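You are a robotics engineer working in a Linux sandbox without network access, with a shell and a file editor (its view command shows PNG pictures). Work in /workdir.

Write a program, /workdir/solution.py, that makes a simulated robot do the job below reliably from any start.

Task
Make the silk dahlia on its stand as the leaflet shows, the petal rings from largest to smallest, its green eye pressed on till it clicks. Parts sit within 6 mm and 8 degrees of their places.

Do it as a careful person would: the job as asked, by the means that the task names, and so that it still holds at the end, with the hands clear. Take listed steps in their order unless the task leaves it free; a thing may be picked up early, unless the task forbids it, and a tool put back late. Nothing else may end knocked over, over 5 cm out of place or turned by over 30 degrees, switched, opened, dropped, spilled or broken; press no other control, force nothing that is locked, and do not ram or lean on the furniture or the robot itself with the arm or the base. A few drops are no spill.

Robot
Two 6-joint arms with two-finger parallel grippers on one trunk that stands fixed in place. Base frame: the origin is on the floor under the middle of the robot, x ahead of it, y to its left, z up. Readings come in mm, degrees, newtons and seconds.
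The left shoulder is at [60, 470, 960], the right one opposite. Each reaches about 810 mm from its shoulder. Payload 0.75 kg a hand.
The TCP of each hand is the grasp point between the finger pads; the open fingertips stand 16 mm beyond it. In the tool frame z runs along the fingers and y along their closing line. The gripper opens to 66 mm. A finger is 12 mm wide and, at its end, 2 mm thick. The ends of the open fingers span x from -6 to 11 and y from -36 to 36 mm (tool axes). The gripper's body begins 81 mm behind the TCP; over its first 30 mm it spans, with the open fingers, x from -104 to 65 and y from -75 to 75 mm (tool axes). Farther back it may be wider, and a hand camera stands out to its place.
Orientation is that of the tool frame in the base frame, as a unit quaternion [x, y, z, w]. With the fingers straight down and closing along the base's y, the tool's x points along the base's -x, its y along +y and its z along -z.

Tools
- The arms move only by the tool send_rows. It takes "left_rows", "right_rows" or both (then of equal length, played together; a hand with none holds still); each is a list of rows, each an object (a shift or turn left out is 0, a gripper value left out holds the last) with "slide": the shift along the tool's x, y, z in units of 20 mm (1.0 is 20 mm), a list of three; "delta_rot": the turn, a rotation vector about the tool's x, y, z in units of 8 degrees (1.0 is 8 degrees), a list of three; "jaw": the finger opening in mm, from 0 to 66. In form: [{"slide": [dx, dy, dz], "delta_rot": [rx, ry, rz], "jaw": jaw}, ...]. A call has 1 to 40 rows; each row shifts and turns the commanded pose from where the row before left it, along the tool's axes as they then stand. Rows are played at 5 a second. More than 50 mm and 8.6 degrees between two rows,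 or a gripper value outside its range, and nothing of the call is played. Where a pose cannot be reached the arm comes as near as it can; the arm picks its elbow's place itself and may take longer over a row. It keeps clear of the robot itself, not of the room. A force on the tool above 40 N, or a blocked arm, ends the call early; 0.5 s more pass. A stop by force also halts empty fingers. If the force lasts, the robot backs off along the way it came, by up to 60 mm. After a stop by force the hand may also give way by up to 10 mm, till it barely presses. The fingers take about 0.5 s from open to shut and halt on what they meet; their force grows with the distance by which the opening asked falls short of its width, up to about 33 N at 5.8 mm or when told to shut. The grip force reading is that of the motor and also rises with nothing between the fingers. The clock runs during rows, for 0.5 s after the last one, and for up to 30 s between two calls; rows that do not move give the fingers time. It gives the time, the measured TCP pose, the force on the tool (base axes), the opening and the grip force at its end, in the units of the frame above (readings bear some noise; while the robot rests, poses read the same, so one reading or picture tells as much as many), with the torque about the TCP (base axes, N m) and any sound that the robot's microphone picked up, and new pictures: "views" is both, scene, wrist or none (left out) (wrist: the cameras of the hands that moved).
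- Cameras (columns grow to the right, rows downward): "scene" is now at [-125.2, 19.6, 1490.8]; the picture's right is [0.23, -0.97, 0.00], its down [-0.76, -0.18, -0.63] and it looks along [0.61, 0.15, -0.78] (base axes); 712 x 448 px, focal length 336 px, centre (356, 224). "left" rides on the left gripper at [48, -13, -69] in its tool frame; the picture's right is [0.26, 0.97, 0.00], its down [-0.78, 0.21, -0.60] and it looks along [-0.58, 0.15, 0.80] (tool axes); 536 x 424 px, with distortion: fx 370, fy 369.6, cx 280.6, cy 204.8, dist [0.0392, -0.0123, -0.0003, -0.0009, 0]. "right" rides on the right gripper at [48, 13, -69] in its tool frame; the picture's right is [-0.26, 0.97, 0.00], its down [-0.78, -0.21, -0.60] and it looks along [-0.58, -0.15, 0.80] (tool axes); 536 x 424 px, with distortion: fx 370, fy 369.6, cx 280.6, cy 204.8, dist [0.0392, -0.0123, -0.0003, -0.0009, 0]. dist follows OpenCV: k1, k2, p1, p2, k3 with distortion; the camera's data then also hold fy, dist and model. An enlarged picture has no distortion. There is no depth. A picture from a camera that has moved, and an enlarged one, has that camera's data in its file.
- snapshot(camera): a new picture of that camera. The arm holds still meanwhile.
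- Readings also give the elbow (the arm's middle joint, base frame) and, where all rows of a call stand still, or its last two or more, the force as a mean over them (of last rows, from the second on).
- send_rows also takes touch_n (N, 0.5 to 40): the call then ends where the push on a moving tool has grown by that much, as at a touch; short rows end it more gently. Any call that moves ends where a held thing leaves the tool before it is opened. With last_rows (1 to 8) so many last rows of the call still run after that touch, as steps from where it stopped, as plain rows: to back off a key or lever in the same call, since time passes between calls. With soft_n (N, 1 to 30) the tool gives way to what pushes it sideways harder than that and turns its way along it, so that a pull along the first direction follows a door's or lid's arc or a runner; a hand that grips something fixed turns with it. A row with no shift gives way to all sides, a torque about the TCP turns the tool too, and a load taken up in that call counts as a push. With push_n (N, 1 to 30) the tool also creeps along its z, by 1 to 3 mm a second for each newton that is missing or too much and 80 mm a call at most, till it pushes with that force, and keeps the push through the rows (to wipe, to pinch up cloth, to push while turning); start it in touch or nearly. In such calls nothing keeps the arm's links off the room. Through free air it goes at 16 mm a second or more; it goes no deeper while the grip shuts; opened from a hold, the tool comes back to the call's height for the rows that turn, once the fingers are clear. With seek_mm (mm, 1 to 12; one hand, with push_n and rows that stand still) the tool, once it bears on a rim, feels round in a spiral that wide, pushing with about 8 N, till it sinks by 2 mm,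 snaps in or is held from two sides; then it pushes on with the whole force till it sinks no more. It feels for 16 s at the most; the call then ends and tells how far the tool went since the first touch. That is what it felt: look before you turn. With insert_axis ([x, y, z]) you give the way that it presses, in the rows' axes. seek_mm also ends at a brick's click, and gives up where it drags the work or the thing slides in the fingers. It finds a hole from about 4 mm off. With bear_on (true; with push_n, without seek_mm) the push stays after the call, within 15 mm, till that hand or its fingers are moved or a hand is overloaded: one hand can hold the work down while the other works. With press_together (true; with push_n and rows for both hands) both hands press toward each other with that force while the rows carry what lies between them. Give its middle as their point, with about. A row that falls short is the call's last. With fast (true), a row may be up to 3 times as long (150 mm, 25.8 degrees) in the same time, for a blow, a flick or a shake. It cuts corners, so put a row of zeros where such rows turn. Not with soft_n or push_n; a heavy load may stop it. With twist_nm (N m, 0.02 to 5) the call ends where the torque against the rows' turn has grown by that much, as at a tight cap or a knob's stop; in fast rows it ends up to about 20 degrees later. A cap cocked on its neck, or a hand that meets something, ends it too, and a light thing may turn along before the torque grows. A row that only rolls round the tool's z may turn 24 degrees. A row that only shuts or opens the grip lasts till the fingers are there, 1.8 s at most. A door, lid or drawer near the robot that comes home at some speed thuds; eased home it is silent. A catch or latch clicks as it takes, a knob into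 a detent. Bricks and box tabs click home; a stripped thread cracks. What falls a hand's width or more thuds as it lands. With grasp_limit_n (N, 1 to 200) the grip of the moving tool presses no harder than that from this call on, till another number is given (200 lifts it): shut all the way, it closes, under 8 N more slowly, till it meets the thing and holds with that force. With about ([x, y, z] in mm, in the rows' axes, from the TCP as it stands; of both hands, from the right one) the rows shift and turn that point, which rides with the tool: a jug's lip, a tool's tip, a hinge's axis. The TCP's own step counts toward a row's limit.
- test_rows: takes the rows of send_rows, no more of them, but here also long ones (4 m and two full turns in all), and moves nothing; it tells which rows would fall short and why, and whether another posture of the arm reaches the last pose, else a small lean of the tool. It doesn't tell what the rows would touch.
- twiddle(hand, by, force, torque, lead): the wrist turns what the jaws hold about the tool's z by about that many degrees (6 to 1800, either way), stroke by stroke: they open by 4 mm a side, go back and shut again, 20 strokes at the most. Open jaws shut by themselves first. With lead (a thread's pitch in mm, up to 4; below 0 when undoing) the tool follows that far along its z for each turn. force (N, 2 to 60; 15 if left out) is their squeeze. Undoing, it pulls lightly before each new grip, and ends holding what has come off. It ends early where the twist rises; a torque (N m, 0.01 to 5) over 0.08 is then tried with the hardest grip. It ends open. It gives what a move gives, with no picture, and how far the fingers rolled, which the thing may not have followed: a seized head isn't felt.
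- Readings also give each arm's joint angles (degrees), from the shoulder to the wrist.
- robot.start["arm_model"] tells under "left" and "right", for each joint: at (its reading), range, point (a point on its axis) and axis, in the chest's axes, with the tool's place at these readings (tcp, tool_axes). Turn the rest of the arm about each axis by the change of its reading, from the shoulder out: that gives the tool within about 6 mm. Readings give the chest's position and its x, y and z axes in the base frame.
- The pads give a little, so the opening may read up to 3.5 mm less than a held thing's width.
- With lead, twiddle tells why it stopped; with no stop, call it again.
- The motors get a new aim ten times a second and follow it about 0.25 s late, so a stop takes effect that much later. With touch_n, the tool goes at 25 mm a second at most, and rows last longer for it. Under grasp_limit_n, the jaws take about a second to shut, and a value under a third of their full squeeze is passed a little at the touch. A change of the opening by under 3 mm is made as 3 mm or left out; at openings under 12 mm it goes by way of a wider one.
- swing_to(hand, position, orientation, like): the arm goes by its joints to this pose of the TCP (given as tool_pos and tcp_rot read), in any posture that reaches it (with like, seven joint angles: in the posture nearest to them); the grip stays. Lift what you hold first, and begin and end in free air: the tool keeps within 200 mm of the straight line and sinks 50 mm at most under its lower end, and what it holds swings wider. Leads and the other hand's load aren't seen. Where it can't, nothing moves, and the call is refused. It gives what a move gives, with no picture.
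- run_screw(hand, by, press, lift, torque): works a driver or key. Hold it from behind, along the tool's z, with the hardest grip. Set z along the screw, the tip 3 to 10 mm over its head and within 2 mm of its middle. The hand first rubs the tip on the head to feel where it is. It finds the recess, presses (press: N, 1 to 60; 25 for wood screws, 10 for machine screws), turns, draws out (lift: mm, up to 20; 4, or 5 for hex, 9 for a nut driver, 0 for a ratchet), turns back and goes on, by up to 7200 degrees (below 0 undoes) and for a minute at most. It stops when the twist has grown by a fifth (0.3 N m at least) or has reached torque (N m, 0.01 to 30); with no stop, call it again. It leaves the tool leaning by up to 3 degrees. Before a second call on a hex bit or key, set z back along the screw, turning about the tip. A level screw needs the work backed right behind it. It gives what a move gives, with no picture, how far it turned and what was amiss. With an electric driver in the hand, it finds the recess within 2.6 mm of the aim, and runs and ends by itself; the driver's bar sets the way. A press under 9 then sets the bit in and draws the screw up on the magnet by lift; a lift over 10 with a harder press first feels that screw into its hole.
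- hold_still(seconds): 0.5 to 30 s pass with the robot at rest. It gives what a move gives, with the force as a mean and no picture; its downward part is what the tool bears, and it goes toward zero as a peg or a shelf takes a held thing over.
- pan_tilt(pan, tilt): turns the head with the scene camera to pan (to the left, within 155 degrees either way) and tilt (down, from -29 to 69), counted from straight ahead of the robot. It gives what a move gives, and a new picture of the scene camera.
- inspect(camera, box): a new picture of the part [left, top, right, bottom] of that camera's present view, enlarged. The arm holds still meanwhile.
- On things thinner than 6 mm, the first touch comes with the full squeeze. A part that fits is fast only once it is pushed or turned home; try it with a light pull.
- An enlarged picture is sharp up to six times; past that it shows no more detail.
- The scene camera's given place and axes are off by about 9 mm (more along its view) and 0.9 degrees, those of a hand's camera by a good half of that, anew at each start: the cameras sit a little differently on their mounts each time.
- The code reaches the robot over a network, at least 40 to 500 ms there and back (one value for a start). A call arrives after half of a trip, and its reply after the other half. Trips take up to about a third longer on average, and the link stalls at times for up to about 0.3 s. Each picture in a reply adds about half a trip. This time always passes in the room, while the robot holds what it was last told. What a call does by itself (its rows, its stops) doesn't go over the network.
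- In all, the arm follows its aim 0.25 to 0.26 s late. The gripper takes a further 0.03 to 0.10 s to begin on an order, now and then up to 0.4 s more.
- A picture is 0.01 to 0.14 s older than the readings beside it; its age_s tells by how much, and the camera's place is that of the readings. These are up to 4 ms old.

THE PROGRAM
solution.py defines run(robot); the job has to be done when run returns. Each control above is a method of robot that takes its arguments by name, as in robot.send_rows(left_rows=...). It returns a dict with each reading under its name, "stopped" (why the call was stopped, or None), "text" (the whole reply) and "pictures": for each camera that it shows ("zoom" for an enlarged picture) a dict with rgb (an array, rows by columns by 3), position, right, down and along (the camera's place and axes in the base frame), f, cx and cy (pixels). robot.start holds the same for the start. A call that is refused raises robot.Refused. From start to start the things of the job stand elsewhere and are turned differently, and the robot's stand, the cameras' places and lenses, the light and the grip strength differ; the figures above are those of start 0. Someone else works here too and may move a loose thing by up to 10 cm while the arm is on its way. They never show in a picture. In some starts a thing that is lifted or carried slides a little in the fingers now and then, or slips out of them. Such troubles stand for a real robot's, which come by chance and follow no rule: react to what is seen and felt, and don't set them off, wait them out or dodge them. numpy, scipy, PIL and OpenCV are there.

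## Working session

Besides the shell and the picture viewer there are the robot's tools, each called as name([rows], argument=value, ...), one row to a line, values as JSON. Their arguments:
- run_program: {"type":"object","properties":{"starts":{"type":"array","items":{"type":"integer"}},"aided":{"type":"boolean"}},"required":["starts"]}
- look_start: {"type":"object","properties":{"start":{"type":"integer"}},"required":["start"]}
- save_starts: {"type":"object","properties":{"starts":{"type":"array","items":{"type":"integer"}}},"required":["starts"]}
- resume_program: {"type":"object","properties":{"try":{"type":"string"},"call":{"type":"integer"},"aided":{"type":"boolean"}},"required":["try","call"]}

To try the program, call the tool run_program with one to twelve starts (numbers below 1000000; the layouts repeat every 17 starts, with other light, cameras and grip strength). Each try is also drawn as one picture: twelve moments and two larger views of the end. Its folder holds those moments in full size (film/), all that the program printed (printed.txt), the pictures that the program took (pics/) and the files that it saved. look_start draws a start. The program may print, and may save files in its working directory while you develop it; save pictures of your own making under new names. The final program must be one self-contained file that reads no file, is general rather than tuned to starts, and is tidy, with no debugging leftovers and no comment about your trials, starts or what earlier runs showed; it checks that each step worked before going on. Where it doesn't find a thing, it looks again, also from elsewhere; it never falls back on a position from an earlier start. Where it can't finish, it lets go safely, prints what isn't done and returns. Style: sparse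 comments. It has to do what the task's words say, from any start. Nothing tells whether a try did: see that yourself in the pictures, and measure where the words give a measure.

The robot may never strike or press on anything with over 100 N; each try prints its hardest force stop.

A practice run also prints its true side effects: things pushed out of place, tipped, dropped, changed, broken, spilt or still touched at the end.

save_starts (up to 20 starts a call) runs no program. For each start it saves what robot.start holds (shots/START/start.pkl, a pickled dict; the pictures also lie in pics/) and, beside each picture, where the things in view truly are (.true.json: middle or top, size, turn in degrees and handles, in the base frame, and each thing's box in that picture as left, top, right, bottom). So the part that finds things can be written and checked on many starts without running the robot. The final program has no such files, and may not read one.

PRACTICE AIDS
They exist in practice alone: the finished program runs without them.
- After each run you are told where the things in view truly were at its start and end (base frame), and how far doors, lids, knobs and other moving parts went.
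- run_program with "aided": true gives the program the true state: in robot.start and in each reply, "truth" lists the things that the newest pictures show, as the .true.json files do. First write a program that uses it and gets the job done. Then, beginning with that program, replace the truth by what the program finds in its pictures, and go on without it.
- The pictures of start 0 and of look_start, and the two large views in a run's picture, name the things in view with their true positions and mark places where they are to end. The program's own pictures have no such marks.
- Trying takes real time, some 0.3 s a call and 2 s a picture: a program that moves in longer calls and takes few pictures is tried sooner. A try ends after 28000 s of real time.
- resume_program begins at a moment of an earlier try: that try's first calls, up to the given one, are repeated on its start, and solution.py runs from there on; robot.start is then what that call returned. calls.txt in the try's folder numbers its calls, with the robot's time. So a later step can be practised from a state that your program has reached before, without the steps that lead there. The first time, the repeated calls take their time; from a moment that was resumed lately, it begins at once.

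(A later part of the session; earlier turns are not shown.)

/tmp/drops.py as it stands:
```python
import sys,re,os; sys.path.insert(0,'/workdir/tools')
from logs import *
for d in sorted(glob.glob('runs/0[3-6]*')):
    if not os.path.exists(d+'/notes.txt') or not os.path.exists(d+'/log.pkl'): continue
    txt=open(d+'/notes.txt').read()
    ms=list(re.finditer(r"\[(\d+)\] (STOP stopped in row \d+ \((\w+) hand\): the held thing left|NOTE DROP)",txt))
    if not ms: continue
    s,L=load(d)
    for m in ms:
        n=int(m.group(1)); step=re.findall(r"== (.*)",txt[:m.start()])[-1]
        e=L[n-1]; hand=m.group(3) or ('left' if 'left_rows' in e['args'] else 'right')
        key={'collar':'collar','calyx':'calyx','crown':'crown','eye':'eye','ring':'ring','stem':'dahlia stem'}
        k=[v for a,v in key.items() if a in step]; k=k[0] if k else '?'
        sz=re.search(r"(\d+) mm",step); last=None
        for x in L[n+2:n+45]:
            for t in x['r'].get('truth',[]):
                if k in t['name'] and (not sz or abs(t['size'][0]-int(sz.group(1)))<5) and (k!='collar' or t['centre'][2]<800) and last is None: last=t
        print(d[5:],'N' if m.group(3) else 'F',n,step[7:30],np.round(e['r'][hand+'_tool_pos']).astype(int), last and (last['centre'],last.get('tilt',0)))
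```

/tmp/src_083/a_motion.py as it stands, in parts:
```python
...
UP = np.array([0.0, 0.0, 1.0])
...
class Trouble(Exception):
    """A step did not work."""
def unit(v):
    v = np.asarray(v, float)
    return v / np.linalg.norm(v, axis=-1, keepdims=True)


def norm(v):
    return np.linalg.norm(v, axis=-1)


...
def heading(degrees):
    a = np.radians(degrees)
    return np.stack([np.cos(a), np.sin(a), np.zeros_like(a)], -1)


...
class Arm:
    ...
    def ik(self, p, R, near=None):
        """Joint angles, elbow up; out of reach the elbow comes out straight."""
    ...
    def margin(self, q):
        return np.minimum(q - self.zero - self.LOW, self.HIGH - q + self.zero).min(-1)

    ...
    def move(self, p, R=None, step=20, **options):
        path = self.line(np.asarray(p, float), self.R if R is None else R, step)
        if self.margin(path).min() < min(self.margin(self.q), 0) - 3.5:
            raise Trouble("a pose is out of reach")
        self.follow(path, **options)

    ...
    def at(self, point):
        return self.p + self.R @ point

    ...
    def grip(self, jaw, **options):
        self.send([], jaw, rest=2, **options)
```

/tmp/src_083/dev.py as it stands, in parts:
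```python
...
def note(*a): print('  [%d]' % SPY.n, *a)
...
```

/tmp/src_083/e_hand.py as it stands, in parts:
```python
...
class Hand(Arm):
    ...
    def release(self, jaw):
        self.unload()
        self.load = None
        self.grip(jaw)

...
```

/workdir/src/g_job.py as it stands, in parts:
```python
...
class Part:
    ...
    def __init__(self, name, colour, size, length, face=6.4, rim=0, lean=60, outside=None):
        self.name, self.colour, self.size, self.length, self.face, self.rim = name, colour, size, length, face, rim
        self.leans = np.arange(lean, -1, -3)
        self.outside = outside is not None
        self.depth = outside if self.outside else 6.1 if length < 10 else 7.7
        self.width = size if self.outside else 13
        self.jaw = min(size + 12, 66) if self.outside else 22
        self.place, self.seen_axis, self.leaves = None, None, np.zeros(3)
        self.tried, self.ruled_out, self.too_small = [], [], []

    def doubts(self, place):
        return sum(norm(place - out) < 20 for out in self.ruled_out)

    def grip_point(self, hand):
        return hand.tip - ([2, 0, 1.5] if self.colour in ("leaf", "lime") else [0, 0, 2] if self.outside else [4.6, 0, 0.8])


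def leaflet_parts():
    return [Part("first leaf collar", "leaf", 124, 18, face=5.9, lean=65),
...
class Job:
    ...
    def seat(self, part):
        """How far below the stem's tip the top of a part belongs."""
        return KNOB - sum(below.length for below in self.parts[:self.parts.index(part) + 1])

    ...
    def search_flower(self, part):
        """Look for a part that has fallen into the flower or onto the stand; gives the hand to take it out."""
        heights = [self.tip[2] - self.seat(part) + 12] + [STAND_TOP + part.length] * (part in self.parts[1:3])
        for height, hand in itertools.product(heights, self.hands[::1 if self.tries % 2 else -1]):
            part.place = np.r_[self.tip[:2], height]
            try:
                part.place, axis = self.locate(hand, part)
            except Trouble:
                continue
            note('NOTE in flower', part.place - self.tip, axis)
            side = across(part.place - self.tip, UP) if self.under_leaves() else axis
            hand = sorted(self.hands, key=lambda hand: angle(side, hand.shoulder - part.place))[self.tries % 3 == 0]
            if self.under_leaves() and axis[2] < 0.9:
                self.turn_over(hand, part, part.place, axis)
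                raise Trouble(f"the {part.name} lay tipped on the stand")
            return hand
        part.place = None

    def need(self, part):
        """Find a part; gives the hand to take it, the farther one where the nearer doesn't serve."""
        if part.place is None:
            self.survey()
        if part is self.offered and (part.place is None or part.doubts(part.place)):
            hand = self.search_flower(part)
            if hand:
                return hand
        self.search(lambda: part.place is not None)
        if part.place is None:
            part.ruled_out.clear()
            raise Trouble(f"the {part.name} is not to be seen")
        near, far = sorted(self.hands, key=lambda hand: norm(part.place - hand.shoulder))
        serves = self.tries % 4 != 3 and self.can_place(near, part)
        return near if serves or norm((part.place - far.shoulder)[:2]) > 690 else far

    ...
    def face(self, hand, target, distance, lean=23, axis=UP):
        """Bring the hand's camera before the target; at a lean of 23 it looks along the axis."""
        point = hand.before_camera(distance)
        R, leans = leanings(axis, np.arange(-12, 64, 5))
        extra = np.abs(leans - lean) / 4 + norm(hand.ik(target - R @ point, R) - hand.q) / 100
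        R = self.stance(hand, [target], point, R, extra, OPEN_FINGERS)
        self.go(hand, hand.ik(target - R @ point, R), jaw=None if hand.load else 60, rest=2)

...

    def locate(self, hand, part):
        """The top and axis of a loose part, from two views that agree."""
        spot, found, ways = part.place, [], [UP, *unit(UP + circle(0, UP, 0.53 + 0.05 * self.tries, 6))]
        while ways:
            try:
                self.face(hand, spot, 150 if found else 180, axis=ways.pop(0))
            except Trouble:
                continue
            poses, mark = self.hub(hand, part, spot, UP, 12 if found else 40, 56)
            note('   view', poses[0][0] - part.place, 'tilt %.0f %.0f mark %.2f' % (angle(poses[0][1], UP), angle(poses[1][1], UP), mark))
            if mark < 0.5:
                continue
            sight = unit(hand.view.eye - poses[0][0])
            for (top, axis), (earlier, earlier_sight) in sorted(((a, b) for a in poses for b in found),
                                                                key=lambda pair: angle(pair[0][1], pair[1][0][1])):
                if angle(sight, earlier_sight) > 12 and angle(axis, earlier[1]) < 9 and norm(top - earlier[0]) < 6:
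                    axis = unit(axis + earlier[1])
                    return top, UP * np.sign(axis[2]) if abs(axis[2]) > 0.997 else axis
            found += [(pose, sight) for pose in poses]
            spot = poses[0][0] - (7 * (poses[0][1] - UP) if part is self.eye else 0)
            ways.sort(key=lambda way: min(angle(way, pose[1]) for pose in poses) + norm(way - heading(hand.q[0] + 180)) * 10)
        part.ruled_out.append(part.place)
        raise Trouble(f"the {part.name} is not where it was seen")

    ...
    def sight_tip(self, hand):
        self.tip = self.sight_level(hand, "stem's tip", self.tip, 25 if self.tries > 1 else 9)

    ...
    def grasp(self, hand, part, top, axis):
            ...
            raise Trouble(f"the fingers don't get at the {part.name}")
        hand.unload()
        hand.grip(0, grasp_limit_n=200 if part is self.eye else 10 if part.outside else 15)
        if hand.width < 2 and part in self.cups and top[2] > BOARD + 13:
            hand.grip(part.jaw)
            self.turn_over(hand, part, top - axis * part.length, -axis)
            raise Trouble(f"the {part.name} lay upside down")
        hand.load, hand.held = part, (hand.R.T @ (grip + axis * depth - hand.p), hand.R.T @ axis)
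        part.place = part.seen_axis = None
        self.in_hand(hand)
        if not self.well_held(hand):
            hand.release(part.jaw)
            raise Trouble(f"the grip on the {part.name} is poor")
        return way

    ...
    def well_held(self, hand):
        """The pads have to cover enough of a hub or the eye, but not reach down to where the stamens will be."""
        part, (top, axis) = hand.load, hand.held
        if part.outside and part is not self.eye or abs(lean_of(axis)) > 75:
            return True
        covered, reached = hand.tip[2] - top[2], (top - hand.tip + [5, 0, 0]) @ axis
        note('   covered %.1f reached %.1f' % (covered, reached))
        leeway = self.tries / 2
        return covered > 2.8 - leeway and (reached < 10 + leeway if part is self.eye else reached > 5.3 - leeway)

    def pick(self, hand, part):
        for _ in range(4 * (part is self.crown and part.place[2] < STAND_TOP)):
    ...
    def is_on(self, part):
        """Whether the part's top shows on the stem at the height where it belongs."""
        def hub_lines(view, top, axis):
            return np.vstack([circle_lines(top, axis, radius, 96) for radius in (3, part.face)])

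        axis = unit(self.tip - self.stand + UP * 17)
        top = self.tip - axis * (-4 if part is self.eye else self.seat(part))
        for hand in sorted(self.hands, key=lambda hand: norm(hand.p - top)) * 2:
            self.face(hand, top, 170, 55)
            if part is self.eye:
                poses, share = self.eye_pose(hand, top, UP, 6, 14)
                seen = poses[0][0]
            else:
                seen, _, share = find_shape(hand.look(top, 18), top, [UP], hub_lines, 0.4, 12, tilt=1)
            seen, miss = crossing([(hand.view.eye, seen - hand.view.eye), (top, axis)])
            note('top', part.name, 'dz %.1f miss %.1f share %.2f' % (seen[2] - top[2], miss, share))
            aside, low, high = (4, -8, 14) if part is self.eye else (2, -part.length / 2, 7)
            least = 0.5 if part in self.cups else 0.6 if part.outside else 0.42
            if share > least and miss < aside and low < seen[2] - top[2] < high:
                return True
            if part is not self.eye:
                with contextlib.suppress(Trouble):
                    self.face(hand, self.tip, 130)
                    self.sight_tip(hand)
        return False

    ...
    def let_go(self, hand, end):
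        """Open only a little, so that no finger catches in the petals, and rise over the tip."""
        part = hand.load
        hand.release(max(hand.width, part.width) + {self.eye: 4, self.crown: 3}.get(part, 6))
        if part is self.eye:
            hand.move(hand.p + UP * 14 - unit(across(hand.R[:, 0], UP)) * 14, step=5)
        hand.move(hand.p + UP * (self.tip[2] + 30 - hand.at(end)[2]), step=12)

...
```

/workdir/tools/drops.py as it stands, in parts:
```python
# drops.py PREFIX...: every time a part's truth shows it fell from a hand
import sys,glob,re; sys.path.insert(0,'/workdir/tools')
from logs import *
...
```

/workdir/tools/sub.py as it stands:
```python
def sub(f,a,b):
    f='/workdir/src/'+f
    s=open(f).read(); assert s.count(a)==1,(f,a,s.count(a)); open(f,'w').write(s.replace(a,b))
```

```bash
cd /workdir && cat > /tmp/e.py <<'EOF'
import sys; sys.path.insert(0,'/workdir/tools')
from sub import sub
sub('g_job.py','''        axis = unit(self.tip - self.stand + UP * 17)
        top = self.tip - axis * (-4 if part is self.eye else self.seat(part))
        for hand in sorted(self.hands, key=lambda hand: norm(hand.p - top)) * 2:
            self.face(hand, top, 170, 55)
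''','''        for look, hand in enumerate(sorted(self.hands, key=lambda hand: norm(hand.p - self.tip)) * 2):
            if (look or self.tries) and part is not self.eye:
                with contextlib.suppress(Trouble):
                    self.face(hand, self.tip, 130)
                    self.sight_tip(hand)
            axis = unit(self.tip - self.stand + UP * 17)
            top = self.tip - axis * (-4 if part is self.eye else self.seat(part))
            self.face(hand, top, 170, 55)
''')
sub('g_job.py','''                return True
            if part is not self.eye:
                with contextlib.suppress(Trouble):
                    self.face(hand, self.tip, 130)
                    self.sight_tip(hand)
        return False
''','''                return True
        return False
''')
sub('g_job.py','(2, -part.length / 2, 7)','(2, -0.4 * part.length, 7)')
sub('g_job.py','''    def locate(self, hand, part):''','''    def locate(self, hand, part, spread=40):''')
sub('g_job.py','''12 if found else 40, 56)''','''12 if found else spread, 56)''')
sub('g_job.py','''                part.place, axis = self.locate(hand, part)
''','''                part.place, axis = self.locate(hand, part, max(40, part.size / 2 + 15) if part.colour == "pink" else 40)
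''')
EOF
python3 /tmp/e.py; cat > tools/perch.py <<'EOF'


import random as _random
_bring = Job.bring_over
_doomed = ["110 mm ring", "96 mm ring", "82 mm ring", "62 mm ring"]
def bring_over(self, hand, part):
    end = _bring(self, hand, part)
    if part.name in _doomed and self.tries < 4:
        hand.move(hand.p + UP * 30)
        for k in range(30):
            goal = hand.p + heading(_random.uniform(0, 360)) * _random.uniform(0.4, 0.56) * part.size
            if hand.margin(hand.ik(goal, hand.R)) > 0: break
        hand.move(goal)
        _doomed.remove(part.name)
        note('NOTE DROP', part.name, hand.at(end) - self.tip)
        hand.grip(min(hand.width + 9, 66)); hand.grip(0)
        raise Trouble("test drop")
    return end
Job.bring_over = bring_over
_put = Job.put_on
def put_on(self, part):
    if part in self.parts[:8]:
        _put(self, part)
Job.put_on = put_on
TRIES = 6
EOF
./build.sh tools/perch.py; cat tools/drops.py tools/t.sh
```

```text
# drops.py PREFIX...: every time a part's truth shows it fell from a hand
import sys,glob,re; sys.path.insert(0,'/workdir/tools')
from logs import *
for pre in sys.argv[1:]:
  for d in sorted(glob.glob(f'/workdir/runs/{pre}*')):
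    try: txt=open(d+'/notes.txt').read()
    except: continue
    if not re.search('thud|left the tool|NOTE DROP|not in the fingers',txt): continue
    step=None; ev=[]
    for l in txt.split('\n'):
        if l.startswith('=='): step=l
        m=re.match(r'\s*\[(\d+)\] (HEARD.*thud|STOP.*left the tool|NOTE DROP|TROUBLE.*not in the fingers)',l)
        if m and (not ev or int(m[1])>ev[-1][0]+3): ev.append((int(m[1]),step,m[2][:12]))
    try: s,L=load(d)
    except Exception as x: print(d,'nolog'); continue
    for n,step,why in ev[:3]:
        e=L[n-1]; prev=[x for x in L[:n-1] if x['call']=='send_rows'][-1]
        h='left' if 'left_rows' in (e['args'] if e['call']=='send_rows' else prev['args']) else 'right'
        name=re.search(r"\['(.*)'\]",step); name=name[1] if name else 'stem'
        size=int(name.split()[0]) if name[0].isdigit() else None
        key='ring' if size else name.split()[-1]
        T=None
        for x in L[n-1:n+40]:
            t=[(t['centre'],t.get('tilt')) for t in x['r'].get('truth',[]) if key in t['name'] and (size is None or t['size'][0]==size)]
            if t: T=t
            if T and x['n']>n+6: break
        print(d[-12:],n,name,why,'from z',prev['r'][h+'_tool_pos'][2],'to',e['r'].get(h+'_tool_pos',[0,0,0])[2],T, 'FAIL' if 'Stopped' in txt else '')
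#!/bin/bash
# t.sh RUNPREFIX: only the unusual lines
for d in /workdir/runs/$1*; do echo "#### $d"; grep -E "^==|TROUBLE|MISS|STOP|HEARD|SURVEY (ste.* None|[^s].*)$|sight.*share 0.[0-5]|set down|pressed|END|in hand.*(moved ([4-9]|[1-9][0-9])|turned ([6-9]|[1-9][0-9])|mark 0\.[0-3])|NOTE" $d/notes.txt | grep -v -E "SURVEY .*\] \[|SURVEY stem None None|HEARD snap" | awk '/^==/{h=$0;next}{if(h){print h;h=""};print}' | cut -c1-${2:-130}; done
```

run_program(starts=[241,236,237,239,240,242], aided=true)

```text
start 241: the program ran to its end; ended at 1340 s after 665 calls; force stops 0; side effects: none; picture: runs/087_start241/film.png
truly, at the start (base frame, mm): flower stand middle [493.0, 19.0, 760.0], turned -158.0 degrees; dahlia stem middle [552.0, -358.0, 837.0], turned -90.0 degrees; dahlia leaf collar middle [331.0, -362.0, 757.0], turned -92.0 degrees; dahlia leaf collar middle [609.0, -172.0, 757.0], turned 76.0 degrees; dahlia calyx middle [495.0, -223.0, 754.0], turned -100.0 degrees; petal ring middle [528.0, 413.0, 753.0], turned 37.0 degrees; petal ring middle [399.0, 179.0, 758.0], turned 96.0 degrees; petal ring middle [328.0, 416.0, 759.0], turned 157.0 degrees; petal ring middle [550.0, 214.0, 761.0], turned -90.0 degrees; petal ring middle [317.0, -190.0, 762.0], turned -174.0 degrees; petal ring middle [626.0, -332.0, 754.0], turned -90.0 degrees; stamen crown middle [555.0, -305.0, 755.0], turned 24.0 degrees; flower eye middle [477.0, -354.0, 755.0], turned -81.0 degrees; dahlia trimmings board middle [465.0, -280.0, 757.0], turned -90.0 degrees; dahlia parts board middle [465.0, 290.0, 747.0], turned -90.0 degrees
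truly, at the end (base frame, mm): flower stand middle [493.0, 19.0, 760.0], turned -158.0 degrees; dahlia stem middle [492.0, 18.0, 835.0], turned -103.0 degrees; dahlia leaf collar middle [493.0, 18.0, 811.0], turned 133.0 degrees; dahlia leaf collar middle [492.0, 18.0, 829.0], turned 132.0 degrees; petal ring middle [492.0, 17.0, 857.0], turned -116.0 degrees; petal ring middle [457.0, -45.0, 772.0], turned 77.0 degrees; petal ring middle [328.0, 416.0, 759.0], turned 157.0 degrees; petal ring middle [550.0, 214.0, 761.0], turned -90.0 degrees; petal ring middle [317.0, -190.0, 762.0], turned -174.0 degrees; petal ring middle [626.0, -332.0, 754.0], turned -90.0 degrees; stamen crown middle [555.0, -305.0, 755.0], turned 24.0 degrees; flower eye middle [477.0, -354.0, 755.0], turned -81.0 degrees; dahlia trimmings board middle [465.0, -280.0, 757.0], turned -90.0 degrees; dahlia parts board middle [465.0, 290.0, 747.0], turned -90.0 degrees
Stopped, as a smaller ring lies where the 110 mm ring was expected. Not in place: 110 mm ring, 96 mm ring, 82 mm ring, 62 mm ring, 48 mm ring, stamen crown, eye.

start 236: the program ran to its end; ended at 1751 s after 1063 calls; force stops 0; side effects: none; picture: runs/087_start236/film.png
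truly, at the start (base frame, mm): flower stand middle [380.0, 71.0, 760.0], turned 163.0 degrees; dahlia stem middle [562.0, -280.0, 837.0], turned -89.0 degrees; dahlia leaf collar middle [522.0, -162.0, 757.0], turned -89.0 degrees; dahlia leaf collar middle [589.0, -162.0, 757.0], turned -89.0 degrees; dahlia calyx middle [438.0, -98.0, 754.0], turned 44.0 degrees; petal ring middle [510.0, 406.0, 754.0], turned -5.0 degrees; petal ring middle [347.0, 308.0, 758.0], turned -96.0 degrees; petal ring middle [307.0, 464.0, 760.0], turned 43.0 degrees; petal ring middle [517.0, 267.0, 758.0], turned -109.0 degrees; petal ring middle [355.0, -89.0, 762.0], turned 89.0 degrees; petal ring middle [384.0, -311.0, 760.0], turned 25.0 degrees; stamen crown middle [487.0, -279.0, 755.0], turned 152.0 degrees; flower eye middle [388.0, -243.0, 755.0], turned -38.0 degrees; dahlia trimmings board middle [474.0, -203.0, 757.0], turned -89.0 degrees; dahlia parts board middle [443.0, 397.0, 747.0], turned -90.0 degrees; dahlia leaflet middle [775.0, 166.0, 873.0], turned -92.0 degrees
truly, at the end (base frame, mm): flower stand middle [380.0, 71.0, 760.0], turned 163.0 degrees; dahlia stem middle [379.0, 72.0, 835.0], turned -26.0 degrees; dahlia leaf collar middle [380.0, 72.0, 829.0], turned -66.0 degrees; dahlia leaf collar middle [380.0, 72.0, 811.0], turned -69.0 degrees; petal ring middle [379.0, 72.0, 856.0], turned -65.0 degrees; petal ring middle [379.0, 72.0, 869.0], turned 138.0 degrees; petal ring middle [379.0, 72.0, 881.0], turned -114.0 degrees; petal ring middle [388.0, 173.0, 753.0], turned 156.0 degrees; petal ring middle [354.0, -89.0, 762.0], turned 88.0 degrees; petal ring middle [383.0, -311.0, 760.0], turned 25.0 degrees; stamen crown middle [485.0, -280.0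, 755.0], turned 152.0 degrees; flower eye middle [386.0, -244.0, 755.0], turned -38.0 degrees; dahlia parts board middle [443.0, 397.0, 747.0], turned -90.0 degrees
Stopped, as a smaller ring lies where the 82 mm ring was expected. Not in place: 82 mm ring, 62 mm ring, 48 mm ring, stamen crown, eye.

start 237: the program ran to its end; ended at 1340 s after 698 calls; force stops 0; side effects: none; picture: runs/087_start237/film.png
truly, at the start (base frame, mm): flower stand middle [483.0, -13.0, 760.0], turned -55.0 degrees; dahlia stem middle [552.0, -308.0, 837.0], turned -90.0 degrees; dahlia leaf collar middle [513.0, -190.0, 757.0], turned -90.0 degrees; dahlia leaf collar middle [596.0, -194.0, 757.0], turned -74.0 degrees; dahlia calyx middle [445.0, -150.0, 754.0], turned -90.0 degrees; petal ring middle [517.0, 416.0, 754.0], turned -6.0 degrees; petal ring middle [339.0, 277.0, 758.0], turned 142.0 degrees; petal ring middle [350.0, 424.0, 760.0], turned -20.0 degrees; petal ring middle [531.0, 216.0, 761.0], turned -93.0 degrees; petal ring middle [324.0, -200.0, 762.0], turned -97.0 degrees; petal ring middle [372.0, -347.0, 760.0], turned 133.0 degrees; stamen crown middle [585.0, -360.0, 750.0], turned 158.0 degrees; flower eye middle [447.0, -336.0, 755.0], turned -54.0 degrees; dahlia trimmings board middle [465.0, -230.0, 757.0], turned -90.0 degrees; dahlia parts board middle [472.0, 336.0, 747.0], turned -96.0 degrees; dahlia leaflet middle [790.0, 93.0, 873.0], turned -100.0 degrees
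truly, at the end (base frame, mm): flower stand middle [483.0, -13.0, 760.0], turned -55.0 degrees; dahlia leaf collar middle [482.0, -14.0, 811.0], turned -3.0 degrees; dahlia leaf collar middle [482.0, -14.0, 829.0], turned -1.0 degrees; petal ring middle [482.0, -15.0, 857.0], turned 82.0 degrees; petal ring middle [480.0, 96.0, 750.0], turned 75.0 degrees; petal ring middle [350.0, 424.0, 760.0], turned -20.0 degrees; petal ring middle [531.0, 216.0, 761.0], turned -93.0 degrees; petal ring middle [323.0, -201.0, 762.0], turned -97.0 degrees; petal ring middle [371.0, -348.0, 760.0], turned 134.0 degrees; stamen crown middle [585.0, -360.0, 750.0], turned 158.0 degrees; flower eye middle [446.0, -337.0, 755.0], turned -54.0 degrees; dahlia parts board middle [472.0, 336.0, 747.0], turned -96.0 degrees
Stopped, as a smaller ring lies where the 110 mm ring was expected. Not in place: 110 mm ring, 96 mm ring, 82 mm ring, 62 mm ring, 48 mm ring, stamen crown, eye.

start 239: the program ran to its end; ended at 2012 s after 1252 calls; force stops 0; side effects: none; picture: runs/087_start239/film.png
truly, at the start (base frame, mm): flower stand middle [397.0, -22.0, 760.0], turned 150.0 degrees; dahlia stem middle [570.0, -413.0, 837.0], turned -90.0 degrees; dahlia leaf collar middle [532.0, -295.0, 757.0], turned -90.0 degrees; dahlia leaf collar middle [599.0, -295.0, 757.0], turned -90.0 degrees; dahlia calyx middle [464.0, -254.0, 754.0], turned -90.0 degrees; petal ring middle [564.0, 324.0, 754.0], turned -108.0 degrees; petal ring middle [366.0, 146.0, 758.0], turned -164.0 degrees; petal ring middle [299.0, 351.0, 757.0], turned -160.0 degrees; petal ring middle [561.0, 175.0, 761.0], turned -135.0 degrees; petal ring middle [349.0, -265.0, 762.0],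 turned 27.0 degrees; petal ring middle [418.0, -447.0, 760.0], turned 105.0 degrees; stamen crown middle [523.0, -434.0, 755.0], turned 156.0 degrees; flower eye middle [593.0, -478.0, 747.0], turned -56.0 degrees; dahlia trimmings board middle [483.0, -334.0, 757.0], turned -90.0 degrees; dahlia parts board middle [452.0, 232.0, 747.0], turned -93.0 degrees; dahlia leaflet middle [753.0, -85.0, 873.0], turned -89.0 degrees
truly, at the end (base frame, mm): flower stand middle [397.0, -22.0, 760.0], turned 150.0 degrees; dahlia leaf collar middle [398.0, -22.0, 811.0], turned 63.0 degrees; dahlia leaf collar middle [398.0, -21.0, 829.0], turned 63.0 degrees; petal ring middle [398.0, -21.0, 856.0], turned -155.0 degrees; petal ring middle [398.0, -21.0, 869.0], turned -170.0 degrees; petal ring middle [398.0, -20.0, 881.0], turned 21.0 degrees; petal ring middle [481.0, 40.0, 753.0], turned -68.0 degrees; petal ring middle [341.0, -264.0, 762.0], turned 27.0 degrees; petal ring middle [418.0, -447.0, 760.0], turned 105.0 degrees; stamen crown middle [523.0, -434.0, 755.0], turned 156.0 degrees; flower eye middle [593.0, -478.0, 747.0], turned -56.0 degrees; dahlia trimmings board middle [483.0, -334.0, 757.0], turned -91.0 degrees
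Stopped, as a smaller ring lies where the 82 mm ring was expected. Not in place: 82 mm ring, 62 mm ring, 48 mm ring, stamen crown, eye.

start 240: the program ran to its end; ended at 2221 s after 1246 calls; force stops 0; side effects: none; picture: runs/087_start240/film.png
truly, at the start (base frame, mm): flower stand middle [486.0, 19.0, 760.0], turned 12.0 degrees; dahlia stem middle [557.0, -357.0, 837.0], turned -85.0 degrees; dahlia leaf collar middle [531.0, -148.0, 751.0], turned -73.0 degrees; dahlia leaf collar middle [600.0, -186.0, 757.0], turned -76.0 degrees; dahlia calyx middle [531.0, -261.0, 754.0], turned -49.0 degrees; petal ring middle [546.0, 415.0, 754.0], turned 118.0 degrees; petal ring middle [350.0, 174.0, 756.0], turned -91.0 degrees; petal ring middle [315.0, 353.0, 758.0], turned -79.0 degrees; petal ring middle [541.0, 198.0, 761.0], turned -84.0 degrees; petal ring middle [321.0, -212.0, 762.0], turned -65.0 degrees; petal ring middle [379.0, -329.0, 760.0], turned -65.0 degrees; stamen crown middle [391.0, -391.0, 755.0], turned 117.0 degrees; flower eye middle [536.0, -320.0, 755.0], turned 82.0 degrees; dahlia trimmings board middle [464.0, -286.0, 757.0], turned -85.0 degrees; dahlia parts board middle [471.0, 299.0, 747.0], turned -91.0 degrees
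truly, at the end (base frame, mm): flower stand middle [486.0, 19.0, 760.0], turned 12.0 degrees; dahlia stem middle [485.0, 21.0, 835.0], turned 102.0 degrees; dahlia leaf collar middle [485.0, 21.0, 829.0], turned -19.0 degrees; dahlia leaf collar middle [485.0, 20.0, 811.0], turned -16.0 degrees; petal ring middle [485.0, 21.0, 856.0], turned 34.0 degrees; petal ring middle [485.0, 21.0, 869.0], turned 163.0 degrees; petal ring middle [485.0, 22.0, 881.0], turned -169.0 degrees; petal ring middle [485.0, 22.0, 891.0], turned 78.0 degrees; petal ring middle [483.0, 22.0, 900.0], turned 17.0 degrees; petal ring middle [379.0, -329.0, 760.0], turned -65.0 degrees; stamen crown middle [391.0, -391.0, 755.0], turned 117.0 degrees; flower eye middle [536.0, -320.0, 755.0], turned 82.0 degrees; dahlia parts board middle [471.0, 299.0, 747.0], turned -91.0 degrees; dahlia trimmings board middle [464.0, -286.0, 757.0], turned -85.0 degrees

start 242: the program ran to its end; ended at 1194 s after 661 calls; force stops 0; side effects: none; picture: runs/087_start242/film.png
truly, at the start (base frame, mm): flower stand middle [424.0, 57.0, 760.0], turned -79.0 degrees; dahlia stem middle [552.0, -358.0, 837.0], turned -90.0 degrees; dahlia leaf collar middle [331.0, -198.0, 757.0], turned -51.0 degrees; dahlia leaf collar middle [630.0, -363.0, 750.0], turned 121.0 degrees; dahlia calyx middle [499.0, -215.0, 754.0], turned -71.0 degrees; petal ring middle [497.0, 380.0, 754.0], turned -93.0 degrees; petal ring middle [308.0, 212.0, 758.0], turned 86.0 degrees; petal ring middle [322.0, 419.0, 760.0], turned -175.0 degrees; petal ring middle [446.0, 227.0, 761.0], turned 35.0 degrees; petal ring middle [592.0, -167.0, 762.0], turned -107.0 degrees; petal ring middle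 [377.0, -298.0, 760.0], turned -77.0 degrees; stamen crown middle [534.0, -398.0, 755.0], turned -158.0 degrees; flower eye middle [480.0, -369.0, 755.0], turned 17.0 degrees; dahlia parts board middle [446.0, 306.0, 747.0], turned -93.0 degrees; dahlia trimmings board middle [465.0, -280.0, 757.0], turned -90.0 degrees; dahlia leaflet middle [789.0, -41.0, 873.0], turned -78.0 degrees
truly, at the end (base frame, mm): flower stand middle [345.0, 64.0, 760.0], turned -79.0 degrees; dahlia stem middle [344.0, 66.0, 835.0], turned -81.0 degrees; dahlia leaf collar middle [344.0, 66.0, 811.0], turned -151.0 degrees; dahlia leaf collar middle [344.0, 66.0, 829.0], turned -155.0 degrees; petal ring middle [344.0, 66.0, 857.0], turned 1.0 degrees; petal ring middle [308.0, 198.0, 755.0], turned -26.0 degrees; petal ring middle [322.0, 419.0, 760.0], turned -175.0 degrees; petal ring middle [446.0, 227.0, 761.0], turned 35.0 degrees; petal ring middle [592.0, -167.0, 762.0], turned -107.0 degrees; petal ring middle [377.0, -298.0, 760.0], turned -77.0 degrees; stamen crown middle [534.0, -398.0, 755.0], turned -158.0 degrees; flower eye middle [480.0, -369.0, 755.0], turned 17.0 degrees; dahlia parts board middle [446.0, 306.0, 747.0], turned -93.0 degrees; dahlia trimmings board middle [465.0, -280.0, 757.0], turned -90.0 degrees
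Stopped, as a smaller ring lies where the 110 mm ring was expected. Not in place: 110 mm ring, 96 mm ring, 82 mm ring, 62 mm ring, 48 mm ring, stamen crown, eye.
```

```bash
cd /workdir; python3 tools/drops.py 087; tools/t.sh 087_start240 | sed -n '/110/,$p' | head -50; tools/t.sh 087_start239 | sed -n '/110/,$p' | head -40
```

```text
087_start236 446 110 mm ring NOTE DROP from z 972.9 to 971.8 [([359.0, 122.0, 864.0], 13)] FAIL
087_start236 694 96 mm ring NOTE DROP from z 972.3 to 970.6 [([332.0, 51.0, 884.0], 15)] FAIL
087_start236 896 82 mm ring NOTE DROP from z 968.7 to 967.4 [([388.0, 173.0, 753.0], 180)] FAIL
087_start237 481 110 mm ring NOTE DROP from z 968.3 to 967.8 [([458.0, 34.0, 864.0], 13)] FAIL
087_start239 486 110 mm ring NOTE DROP from z 965.2 to 965.2 [([374.0, 27.0, 865.0], 17)] FAIL
087_start239 739 96 mm ring NOTE DROP from z 964.0 to 966.3 [([444.0, -2.0, 884.0], 8)] FAIL
087_start239 994 82 mm ring NOTE DROP from z 971.5 to 969.9 [([481.0, 40.0, 753.0], 180)] FAIL
087_start240 482 110 mm ring NOTE DROP from z 970.3 to 970.3 [([440.0, 21.0, 873.0], 33)] 
087_start240 674 96 mm ring NOTE DROP from z 980.5 to 981.5 [([439.0, 37.0, 883.0], 9)] 
087_start240 883 82 mm ring NOTE DROP from z 975.9 to 975.1 [([441.0, 13.0, 899.0], 13)] 
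087_start241 444 110 mm ring NOTE DROP from z 966.6 to 967.5 [([457.0, -45.0, 772.0], 154)] FAIL
087_start242 449 110 mm ring NOTE DROP from z 981.9 to 981.5 [([328.0, 123.0, 863.0], 3)] FAIL
== put_on ['110 mm ring']
  [482] NOTE DROP 110 mm ring [-44.63  -0.21  33.75]
  [484] TROUBLE test drop
  [501] SURVEY 110 mm ring None None
  [532] SURVEY 110 mm ring None None
  [538] NOTE in flower [-42.61   1.86 -49.62] [-0.55  0.06  0.83]
  [559] TROUBLE the 110 mm ring has to be taken anew
  [561] set down 110 mm ring [525.5  550.5  745.99] tilt 11
== put_on ['96 mm ring']
  [674] NOTE DROP 96 mm ring [-41.38  14.29  36.23]
  [676] TROUBLE test drop
  [693] SURVEY 96 mm ring None None
  [724] SURVEY 96 mm ring None None
  [730] NOTE in flower [-41.11  16.03 -42.34] [-0.15  0.06  0.99]
  [754] TROUBLE the 96 mm ring has to be taken anew
  [756] set down 96 mm ring [525.5  550.5  745.98] tilt 11
== put_on ['82 mm ring']
  [883] NOTE DROP 82 mm ring [-41.46 -13.59  29.41]
  [885] TROUBLE test drop
  [902] SURVEY 82 mm ring None None
  [933] SURVEY 82 mm ring None None
  [940] NOTE in flower [-42.55  -6.87 -27.62] [0.22 0.04 0.97]
  [959] TROUBLE the 82 mm ring has to be taken anew
  [961] set down 82 mm ring [525.5  550.5  746.01] tilt 12
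== put_on ['62 mm ring']
  [1084] NOTE DROP 62 mm ring [-30.6    5.06  25.81]
  [1086] TROUBLE test drop
  [1103] SURVEY 62 mm ring None None
  [1134] SURVEY 62 mm ring None None
  [1141] NOTE in flower [-31.19   7.17 -16.66] [ 0.   -0.13  0.99]
  [1164] TROUBLE the 62 mm ring has to be taken anew
  [1169] set down 62 mm ring [ 525.5  -499.5   746.17] tilt 13
== put_on ['eye']
END calls 1246 cpu 151
== put_on ['110 mm ring']
  [486] NOTE DROP 110 mm ring [-18.76  49.4   25.75]
  [488] TROUBLE test drop
  [546] TROUBLE the 110 mm ring is not where it was seen
  [564] NOTE stand moved [-23.4    0.63   0.  ] [-1.55  0.09  0.  ]
  [597] NOTE in flower [-23.01  46.45 -59.64] [-0.14  0.24  0.96]
  [619] TROUBLE the 110 mm ring has to be taken anew
  [621] set down 110 mm ring [525.5 525.5 746. ] tilt 11
== put_on ['96 mm ring']
  [739] NOTE DROP 96 mm ring [46.13 12.53 26.92]
  [741] TROUBLE test drop
  [759] NOTE stand moved [-24.86   0.65   0.  ] [2.82 0.07 0.  ]
  [802] TROUBLE the 96 mm ring is not where it was seen
  [820] NOTE stand moved [-25.73   0.72   0.  ] [-2.59  0.71  0.  ]
  [853] NOTE in flower [ 47.87  21.37 -42.07] [-0.2  -0.12  0.97]
  [877] in hand [ 0.25  0.49 11.52] moved 4.2 turned 9.5 lean 12.9 side 0.0 seen 13.4 -0.0 mark 0.92 13.1
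  [879] TROUBLE the 96 mm ring has to be taken anew
  [884] set down 96 mm ring [ 525.5 -549.5  746. ] tilt 11
== put_on ['82 mm ring']
  [994] NOTE DROP 82 mm ring [35.15 27.39 29.19]
  [996] TROUBLE test drop
  [1011] SURVEY 82 mm ring None None
  [1038] SURVEY 82 mm ring None None
  [1081] NOTE search [600.  90. 740.]
  [1096] TROUBLE a smaller ring lies where the 82 mm ring was expected
  [1111] SURVEY 82 mm ring [484.31  41.47 757.  ] None
  [1119] SURVEY 82 mm ring None None
  [1119] NOTE search [600.  90. 740.]
  [1133] TROUBLE a smaller ring lies where the 82 mm ring was expected
  [1148] SURVEY 82 mm ring [484.4   41.82 757.  ] None
  [1156] SURVEY 82 mm ring None None
  [1156] NOTE search [600.  90. 740.]
  [1170] TROUBLE a smaller ring lies where the 82 mm ring was expected
  [1185] SURVEY 82 mm ring [484.47  41.49 757.  ] None
  [1193] SURVEY 82 mm ring None None
  [1193] NOTE search [600.  90. 740.]
  [1207] TROUBLE a smaller ring lies where the 82 mm ring was expected
  [1222] SURVEY 82 mm ring [484.27  41.54 757.  ] None
  [1230] SURVEY 82 mm ring None None
  [1230] NOTE search [600.  90. 740.]
```

```bash
cd /workdir && for s in 237 242; do awk '/NOTE DROP/{f=1} f' runs/087_start$s/notes.txt | cut -c1-150 | head -42; echo; done
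```

```text
  [481] NOTE DROP 110 mm ring [-19.26  42.6   26.26]
  [483] TROUBLE test drop
  [502] top 110 mm ring dz -5.4 miss 0.1 share 0.38
  [508] top 110 mm ring dz -8.0 miss 0.4 share 0.56
  [514] top 110 mm ring dz -14.4 miss 0.4 share 0.35
  [520] top 110 mm ring dz -7.9 miss 0.6 share 0.49
  [526]    view [-21.05   2.98  33.38] tilt 32 32 mark 0.00
  [529]    view [0. 0. 0.] tilt 0 0 mark 0.00
  [532]    view [0. 0. 0.] tilt 0 0 mark 0.00
  [535]    view [0. 0. 0.] tilt 0 0 mark 0.00
  [538]    view [-1.78 40.02 28.13] tilt 48 48 mark 0.00
  [541]    view [-8.72 -7.08 10.31] tilt 44 44 mark 0.00
  [544]    view [17.83  5.33 43.86] tilt 37 79 mark 0.09
  [544] TROUBLE the 110 mm ring is not where it was seen
  [558] SURVEY 110 mm ring [565.17  75.69 757.  ] [364.42 437.95 757.  ]
  [558] SURVEY 96 mm ring [362.86 436.54 757.  ] [557.57  77.48 757.  ]
  [563] top 110 mm ring dz -5.2 miss 1.7 share 0.41
  [570] top 110 mm ring dz -7.8 miss 0.6 share 0.40
  [577] top 110 mm ring dz -6.0 miss 0.3 share 0.39
  [584] top 110 mm ring dz -0.1 miss 2.5 share 0.41
  [591]    view [-13.21 -13.25   0.72] tilt 5 4 mark 1.00
  [594]    view [-13.92 -13.5    0.23] tilt 1 72 mark 1.00
  [596] span 110 90.0
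  [596] TROUBLE a smaller ring lies where the 110 mm ring was expected
  [610] SURVEY 110 mm ring [364.42 437.95 757.  ] [560.42  76.91 757.  ]
  [610] SURVEY 96 mm ring [557.57  77.48 757.  ] [362.8  436.42 757.  ]
  [618]    view [0. 0. 0.] tilt 0 0 mark 0.00
  [621]    view [  5.53 -32.04   8.17] tilt 55 55 mark 0.00
  [624]    view [0. 0. 0.] tilt 0 0 mark 0.00
  [627]    view [0. 0. 0.] tilt 0 0 mark 0.00
  [630]    view [  4.5  -22.78  29.21] tilt 10 94 mark 0.13
  [633]    view [0. 0. 0.] tilt 0 0 mark 0.00
  [636]    view [-30.04  11.48 -26.2 ] tilt 62 62 mark 0.00
  [636] TROUBLE the 110 mm ring is not where it was seen
  [651] SURVEY 110 mm ring [560.42  76.91 757.  ] [469.53  98.03 757.  ]
  [658]    view [11.23 -1.22  5.42] tilt 2 17 mark 1.00
  [661]    view [ 9.95 -0.1   4.38] tilt 1 82 mark 0.97
  [663] span 110 90.0
  [663] TROUBLE a smaller ring lies where the 110 mm ring was expected
  [678] SURVEY 110 mm ring [469.53  98.03 757.  ] [548.6  222.33 757.  ]
  [678] SURVEY 82 mm ring [545.26 221.25 757.  ] [466.94  96.87 757.  ]
  [685]    view [-16.19  -6.04   0.46] tilt 0 26 mark 1.00

  [449] NOTE DROP 110 mm ring [-14.37  52.17  36.34]
  [451] TROUBLE test drop
  [470] top 110 mm ring dz -6.1 miss 0.4 share 0.88
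  [475] top 110 mm ring dz -6.9 miss 0.1 share 0.51
  [480] top 110 mm ring dz -5.9 miss 0.3 share 0.83
  [485] top 110 mm ring dz -6.5 miss 0.0 share 0.49
  [491]    view [24.1  23.17 25.36] tilt 39 72 mark 0.20
  [494]    view [19.96  1.85 -1.  ] tilt 51 51 mark 0.00
  [497]    view [31.18  2.32 14.47] tilt 45 45 mark 0.00
  [500]    view [0. 0. 0.] tilt 0 0 mark 0.00
  [503]    view [0. 0. 0.] tilt 0 0 mark 0.00
  [506]    view [  1.45   7.11 -46.82] tilt 58 58 mark 0.00
  [509]    view [-25.2    7.32 -41.49] tilt 18 18 mark 0.00
  [509] TROUBLE the 110 mm ring is not where it was seen
  [524] SURVEY 110 mm ring [405.85 172.97 757.  ] [306.22 198.66 757.  ]
  [529] top 110 mm ring dz -6.5 miss 0.2 share 0.86
  [535] top 110 mm ring dz -8.3 miss 0.4 share 0.82
  [541] top 110 mm ring dz -6.3 miss 0.3 share 0.85
  [547] top 110 mm ring dz -8.0 miss 0.3 share 0.82
  [554]    view [ 1.27 -0.92  9.23] tilt 6 9 mark 0.91
  [557]    view [-0.37 -0.48  8.59] tilt 5 64 mark 0.85
  [559] span 110 90.0
  [559] TROUBLE a smaller ring lies where the 110 mm ring was expected
  [574] SURVEY 110 mm ring [306.22 198.66 757.  ] [332.68 429.55 757.  ]
  [574] SURVEY 96 mm ring [331.21 428.21 757.  ] [303.93 197.93 757.  ]
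  [580]    view [-11.32  -9.19  -0.5 ] tilt 2 5 mark 0.90
  [583]    view [-12.43  -9.89  -1.12] tilt 0 77 mark 0.94
  [585] span 110 90.0
  [585] TROUBLE a smaller ring lies where the 110 mm ring was expected
  [600] SURVEY 110 mm ring [332.68 429.55 757.  ] [461.15 233.53 757.  ]
  [600] SURVEY 96 mm ring [303.93 197.93 757.  ] [331.23 428.19 757.  ]
  [600] SURVEY 82 mm ring [458.25 232.37 757.  ] [303.23 197.6  757.  ]
  [606]    view [-15.03  -4.73  -0.57] tilt 10 2 mark 0.94
  [609]    view [-14.94  -5.55  -1.29] tilt 0 80 mark 0.92
  [611] span 110 78.0
  [611] TROUBLE a smaller ring lies where the 110 mm ring was expected
  [626] SURVEY 110 mm ring [461.15 233.53 757.  ] None
  [626] SURVEY 82 mm ring [303.23 197.6  757.  ] [458.26 232.39 757.  ]
  [626] SURVEY 62 mm ring [ 604.28 -171.39  757.  ] [302.53 197.27 757.  ]
  [634] SURVEY 110 mm ring None None
  [634] NOTE search [600.  90. 740.]
  [636] NOTE search [600. -90. 740.]
```

```bash
cd /workdir && cat > /tmp/e.py <<'EOF'
import sys; sys.path.insert(0,'/workdir/tools')
from sub import sub
sub('g_job.py','''        if part is self.offered and (part.place is None or part.doubts(part.place)):
            hand = self.search_flower(part)
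            if hand:
                return hand
''','''        if part is self.offered:
            place = None if part.place is None or part.doubts(part.place) else part.place
            hand = self.search_flower(part) if place is None or part.colour == "pink" else None
            if hand:
                return hand
            part.place = place
''')
sub('g_job.py','''            return hand
        part.place = None

''','''            return hand

''')
sub('g_job.py','''        """Whether the part's top shows on the stem at the height where it belongs."""''','''        """Whether the part's top shows on the stem at the height where it belongs; twice, unless it was let go there."""''')
sub('g_job.py','''        for look, hand in enumerate(sorted(''','''        wanted = 1 if part.threaded else 2
        for look, hand in enumerate(sorted(''')
sub('g_job.py','''            if share > least and miss < aside and low < seen[2] - top[2] < high:
                return True
''','''            wanted -= share > least and miss < aside and low < seen[2] - top[2] < high
            if not wanted:
                return True
''')
sub('g_job.py','''        self.place, self.seen_axis, self.leaves = None, None, np.zeros(3)
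''','''        self.place, self.seen_axis, self.leaves, self.threaded = None, None, np.zeros(3), False
''')
sub('g_job.py','''        part = hand.load
        hand.release(max(''','''        part = hand.load
        part.threaded = True
        hand.release(max(''')
sub('g_job.py','''        part.place = part.seen_axis = None
''','''        part.place, part.seen_axis, part.threaded = None, None, False
''')
EOF
python3 /tmp/e.py; sed -i 's/_doomed = \[.*/_doomed = ["110 mm ring", "96 mm ring"]/; s/self.parts\[:8\]/self.parts[:6]/; s/uniform(0.4, 0.56)/uniform(0.4, 0.5)/; s/TRIES = 6/TRIES = 5/' tools/perch.py; ./build.sh tools/perch.py; sed -n '/def search_flower/,/def go/p' src/g_job.py
```

```text
    def search_flower(self, part):
        """Look for a part that has fallen into the flower or onto the stand; gives the hand to take it out."""
        heights = [self.tip[2] - self.seat(part) + 12] + [STAND_TOP + part.length] * (part in self.parts[1:3])
        for height, hand in itertools.product(heights, self.hands[::1 if self.tries % 2 else -1]):
            part.place = np.r_[self.tip[:2], height]
            try:
                part.place, axis = self.locate(hand, part, max(40, part.size / 2 + 15) if part.colour == "pink" else 40)
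            except Trouble:
                continue
            note('NOTE in flower', part.place - self.tip, axis)
            side = across(part.place - self.tip, UP) if self.under_leaves() else axis
            hand = sorted(self.hands, key=lambda hand: angle(side, hand.shoulder - part.place))[self.tries % 3 == 0]
            if self.under_leaves() and axis[2] < 0.9:
                self.turn_over(hand, part, part.place, axis)
                raise Trouble(f"the {part.name} lay tipped on the stand")
            return hand

    def need(self, part):
        """Find a part; gives the hand to take it, the farther one where the nearer doesn't serve."""
        if part.place is None:
            self.survey()
        if part is self.offered:
            place = None if part.place is None or part.doubts(part.place) else part.place
            hand = self.search_flower(part) if place is None or part.colour == "pink" else None
            if hand:
                return hand
            part.place = place
        self.search(lambda: part.place is not None)
        if part.place is None:
            part.ruled_out.clear()
            raise Trouble(f"the {part.name} is not to be seen")
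        near, far = sorted(self.hands, key=lambda hand: norm(part.place - hand.shoulder))
        serves = self.tries % 4 != 3 and self.can_place(near, part)
        return near if serves or norm((part.place - far.shoulder)[:2]) > 690 else far

    def go(self, hand, q, **options):
```

```bash
cd /workdir && ls && wc -l src/*.py solution.py && cat tools/perch.py && ls runs | tail -20
```

```text
__pycache__
build.sh
crowns.pkl
final.sh
lib0.py
pics
runs
shots
sizes.pkl
solution.py
src
start0
surveys.pkl
tools
   309 src/a_motion.py
    90 src/b_plan.py
   131 src/c_view.py
   277 src/d_find.py
    55 src/dev.py
   155 src/e_hand.py
   205 src/f_table.py
   896 src/g_job.py
  2143 solution.py
  4261 total


import random as _random
_bring = Job.bring_over
_doomed = ["110 mm ring", "96 mm ring"]
def bring_over(self, hand, part):
    end = _bring(self, hand, part)
    if part.name in _doomed and self.tries < 4:
        hand.move(hand.p + UP * 30)
        for k in range(30):
            goal = hand.p + heading(_random.uniform(0, 360)) * _random.uniform(0.4, 0.5) * part.size
            if hand.margin(hand.ik(goal, hand.R)) > 0: break
        hand.move(goal)
        _doomed.remove(part.name)
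        note('NOTE DROP', part.name, hand.at(end) - self.tip)
        hand.grip(min(hand.width + 9, 66)); hand.grip(0)
        raise Trouble("test drop")
    return end
Job.bring_over = bring_over
_put = Job.put_on
def put_on(self, part):
    if part in self.parts[:6]:
        _put(self, part)
Job.put_on = put_on
TRIES = 5
085_start180
085_start184
085_start219
085_start222
085_start225
085_start226
086_start235
086_start236
086_start237
086_start238
086_start239
086_start240
086_start241
086_start242
087_start236
087_start237
087_start239
087_start240
087_start241
087_start242
```

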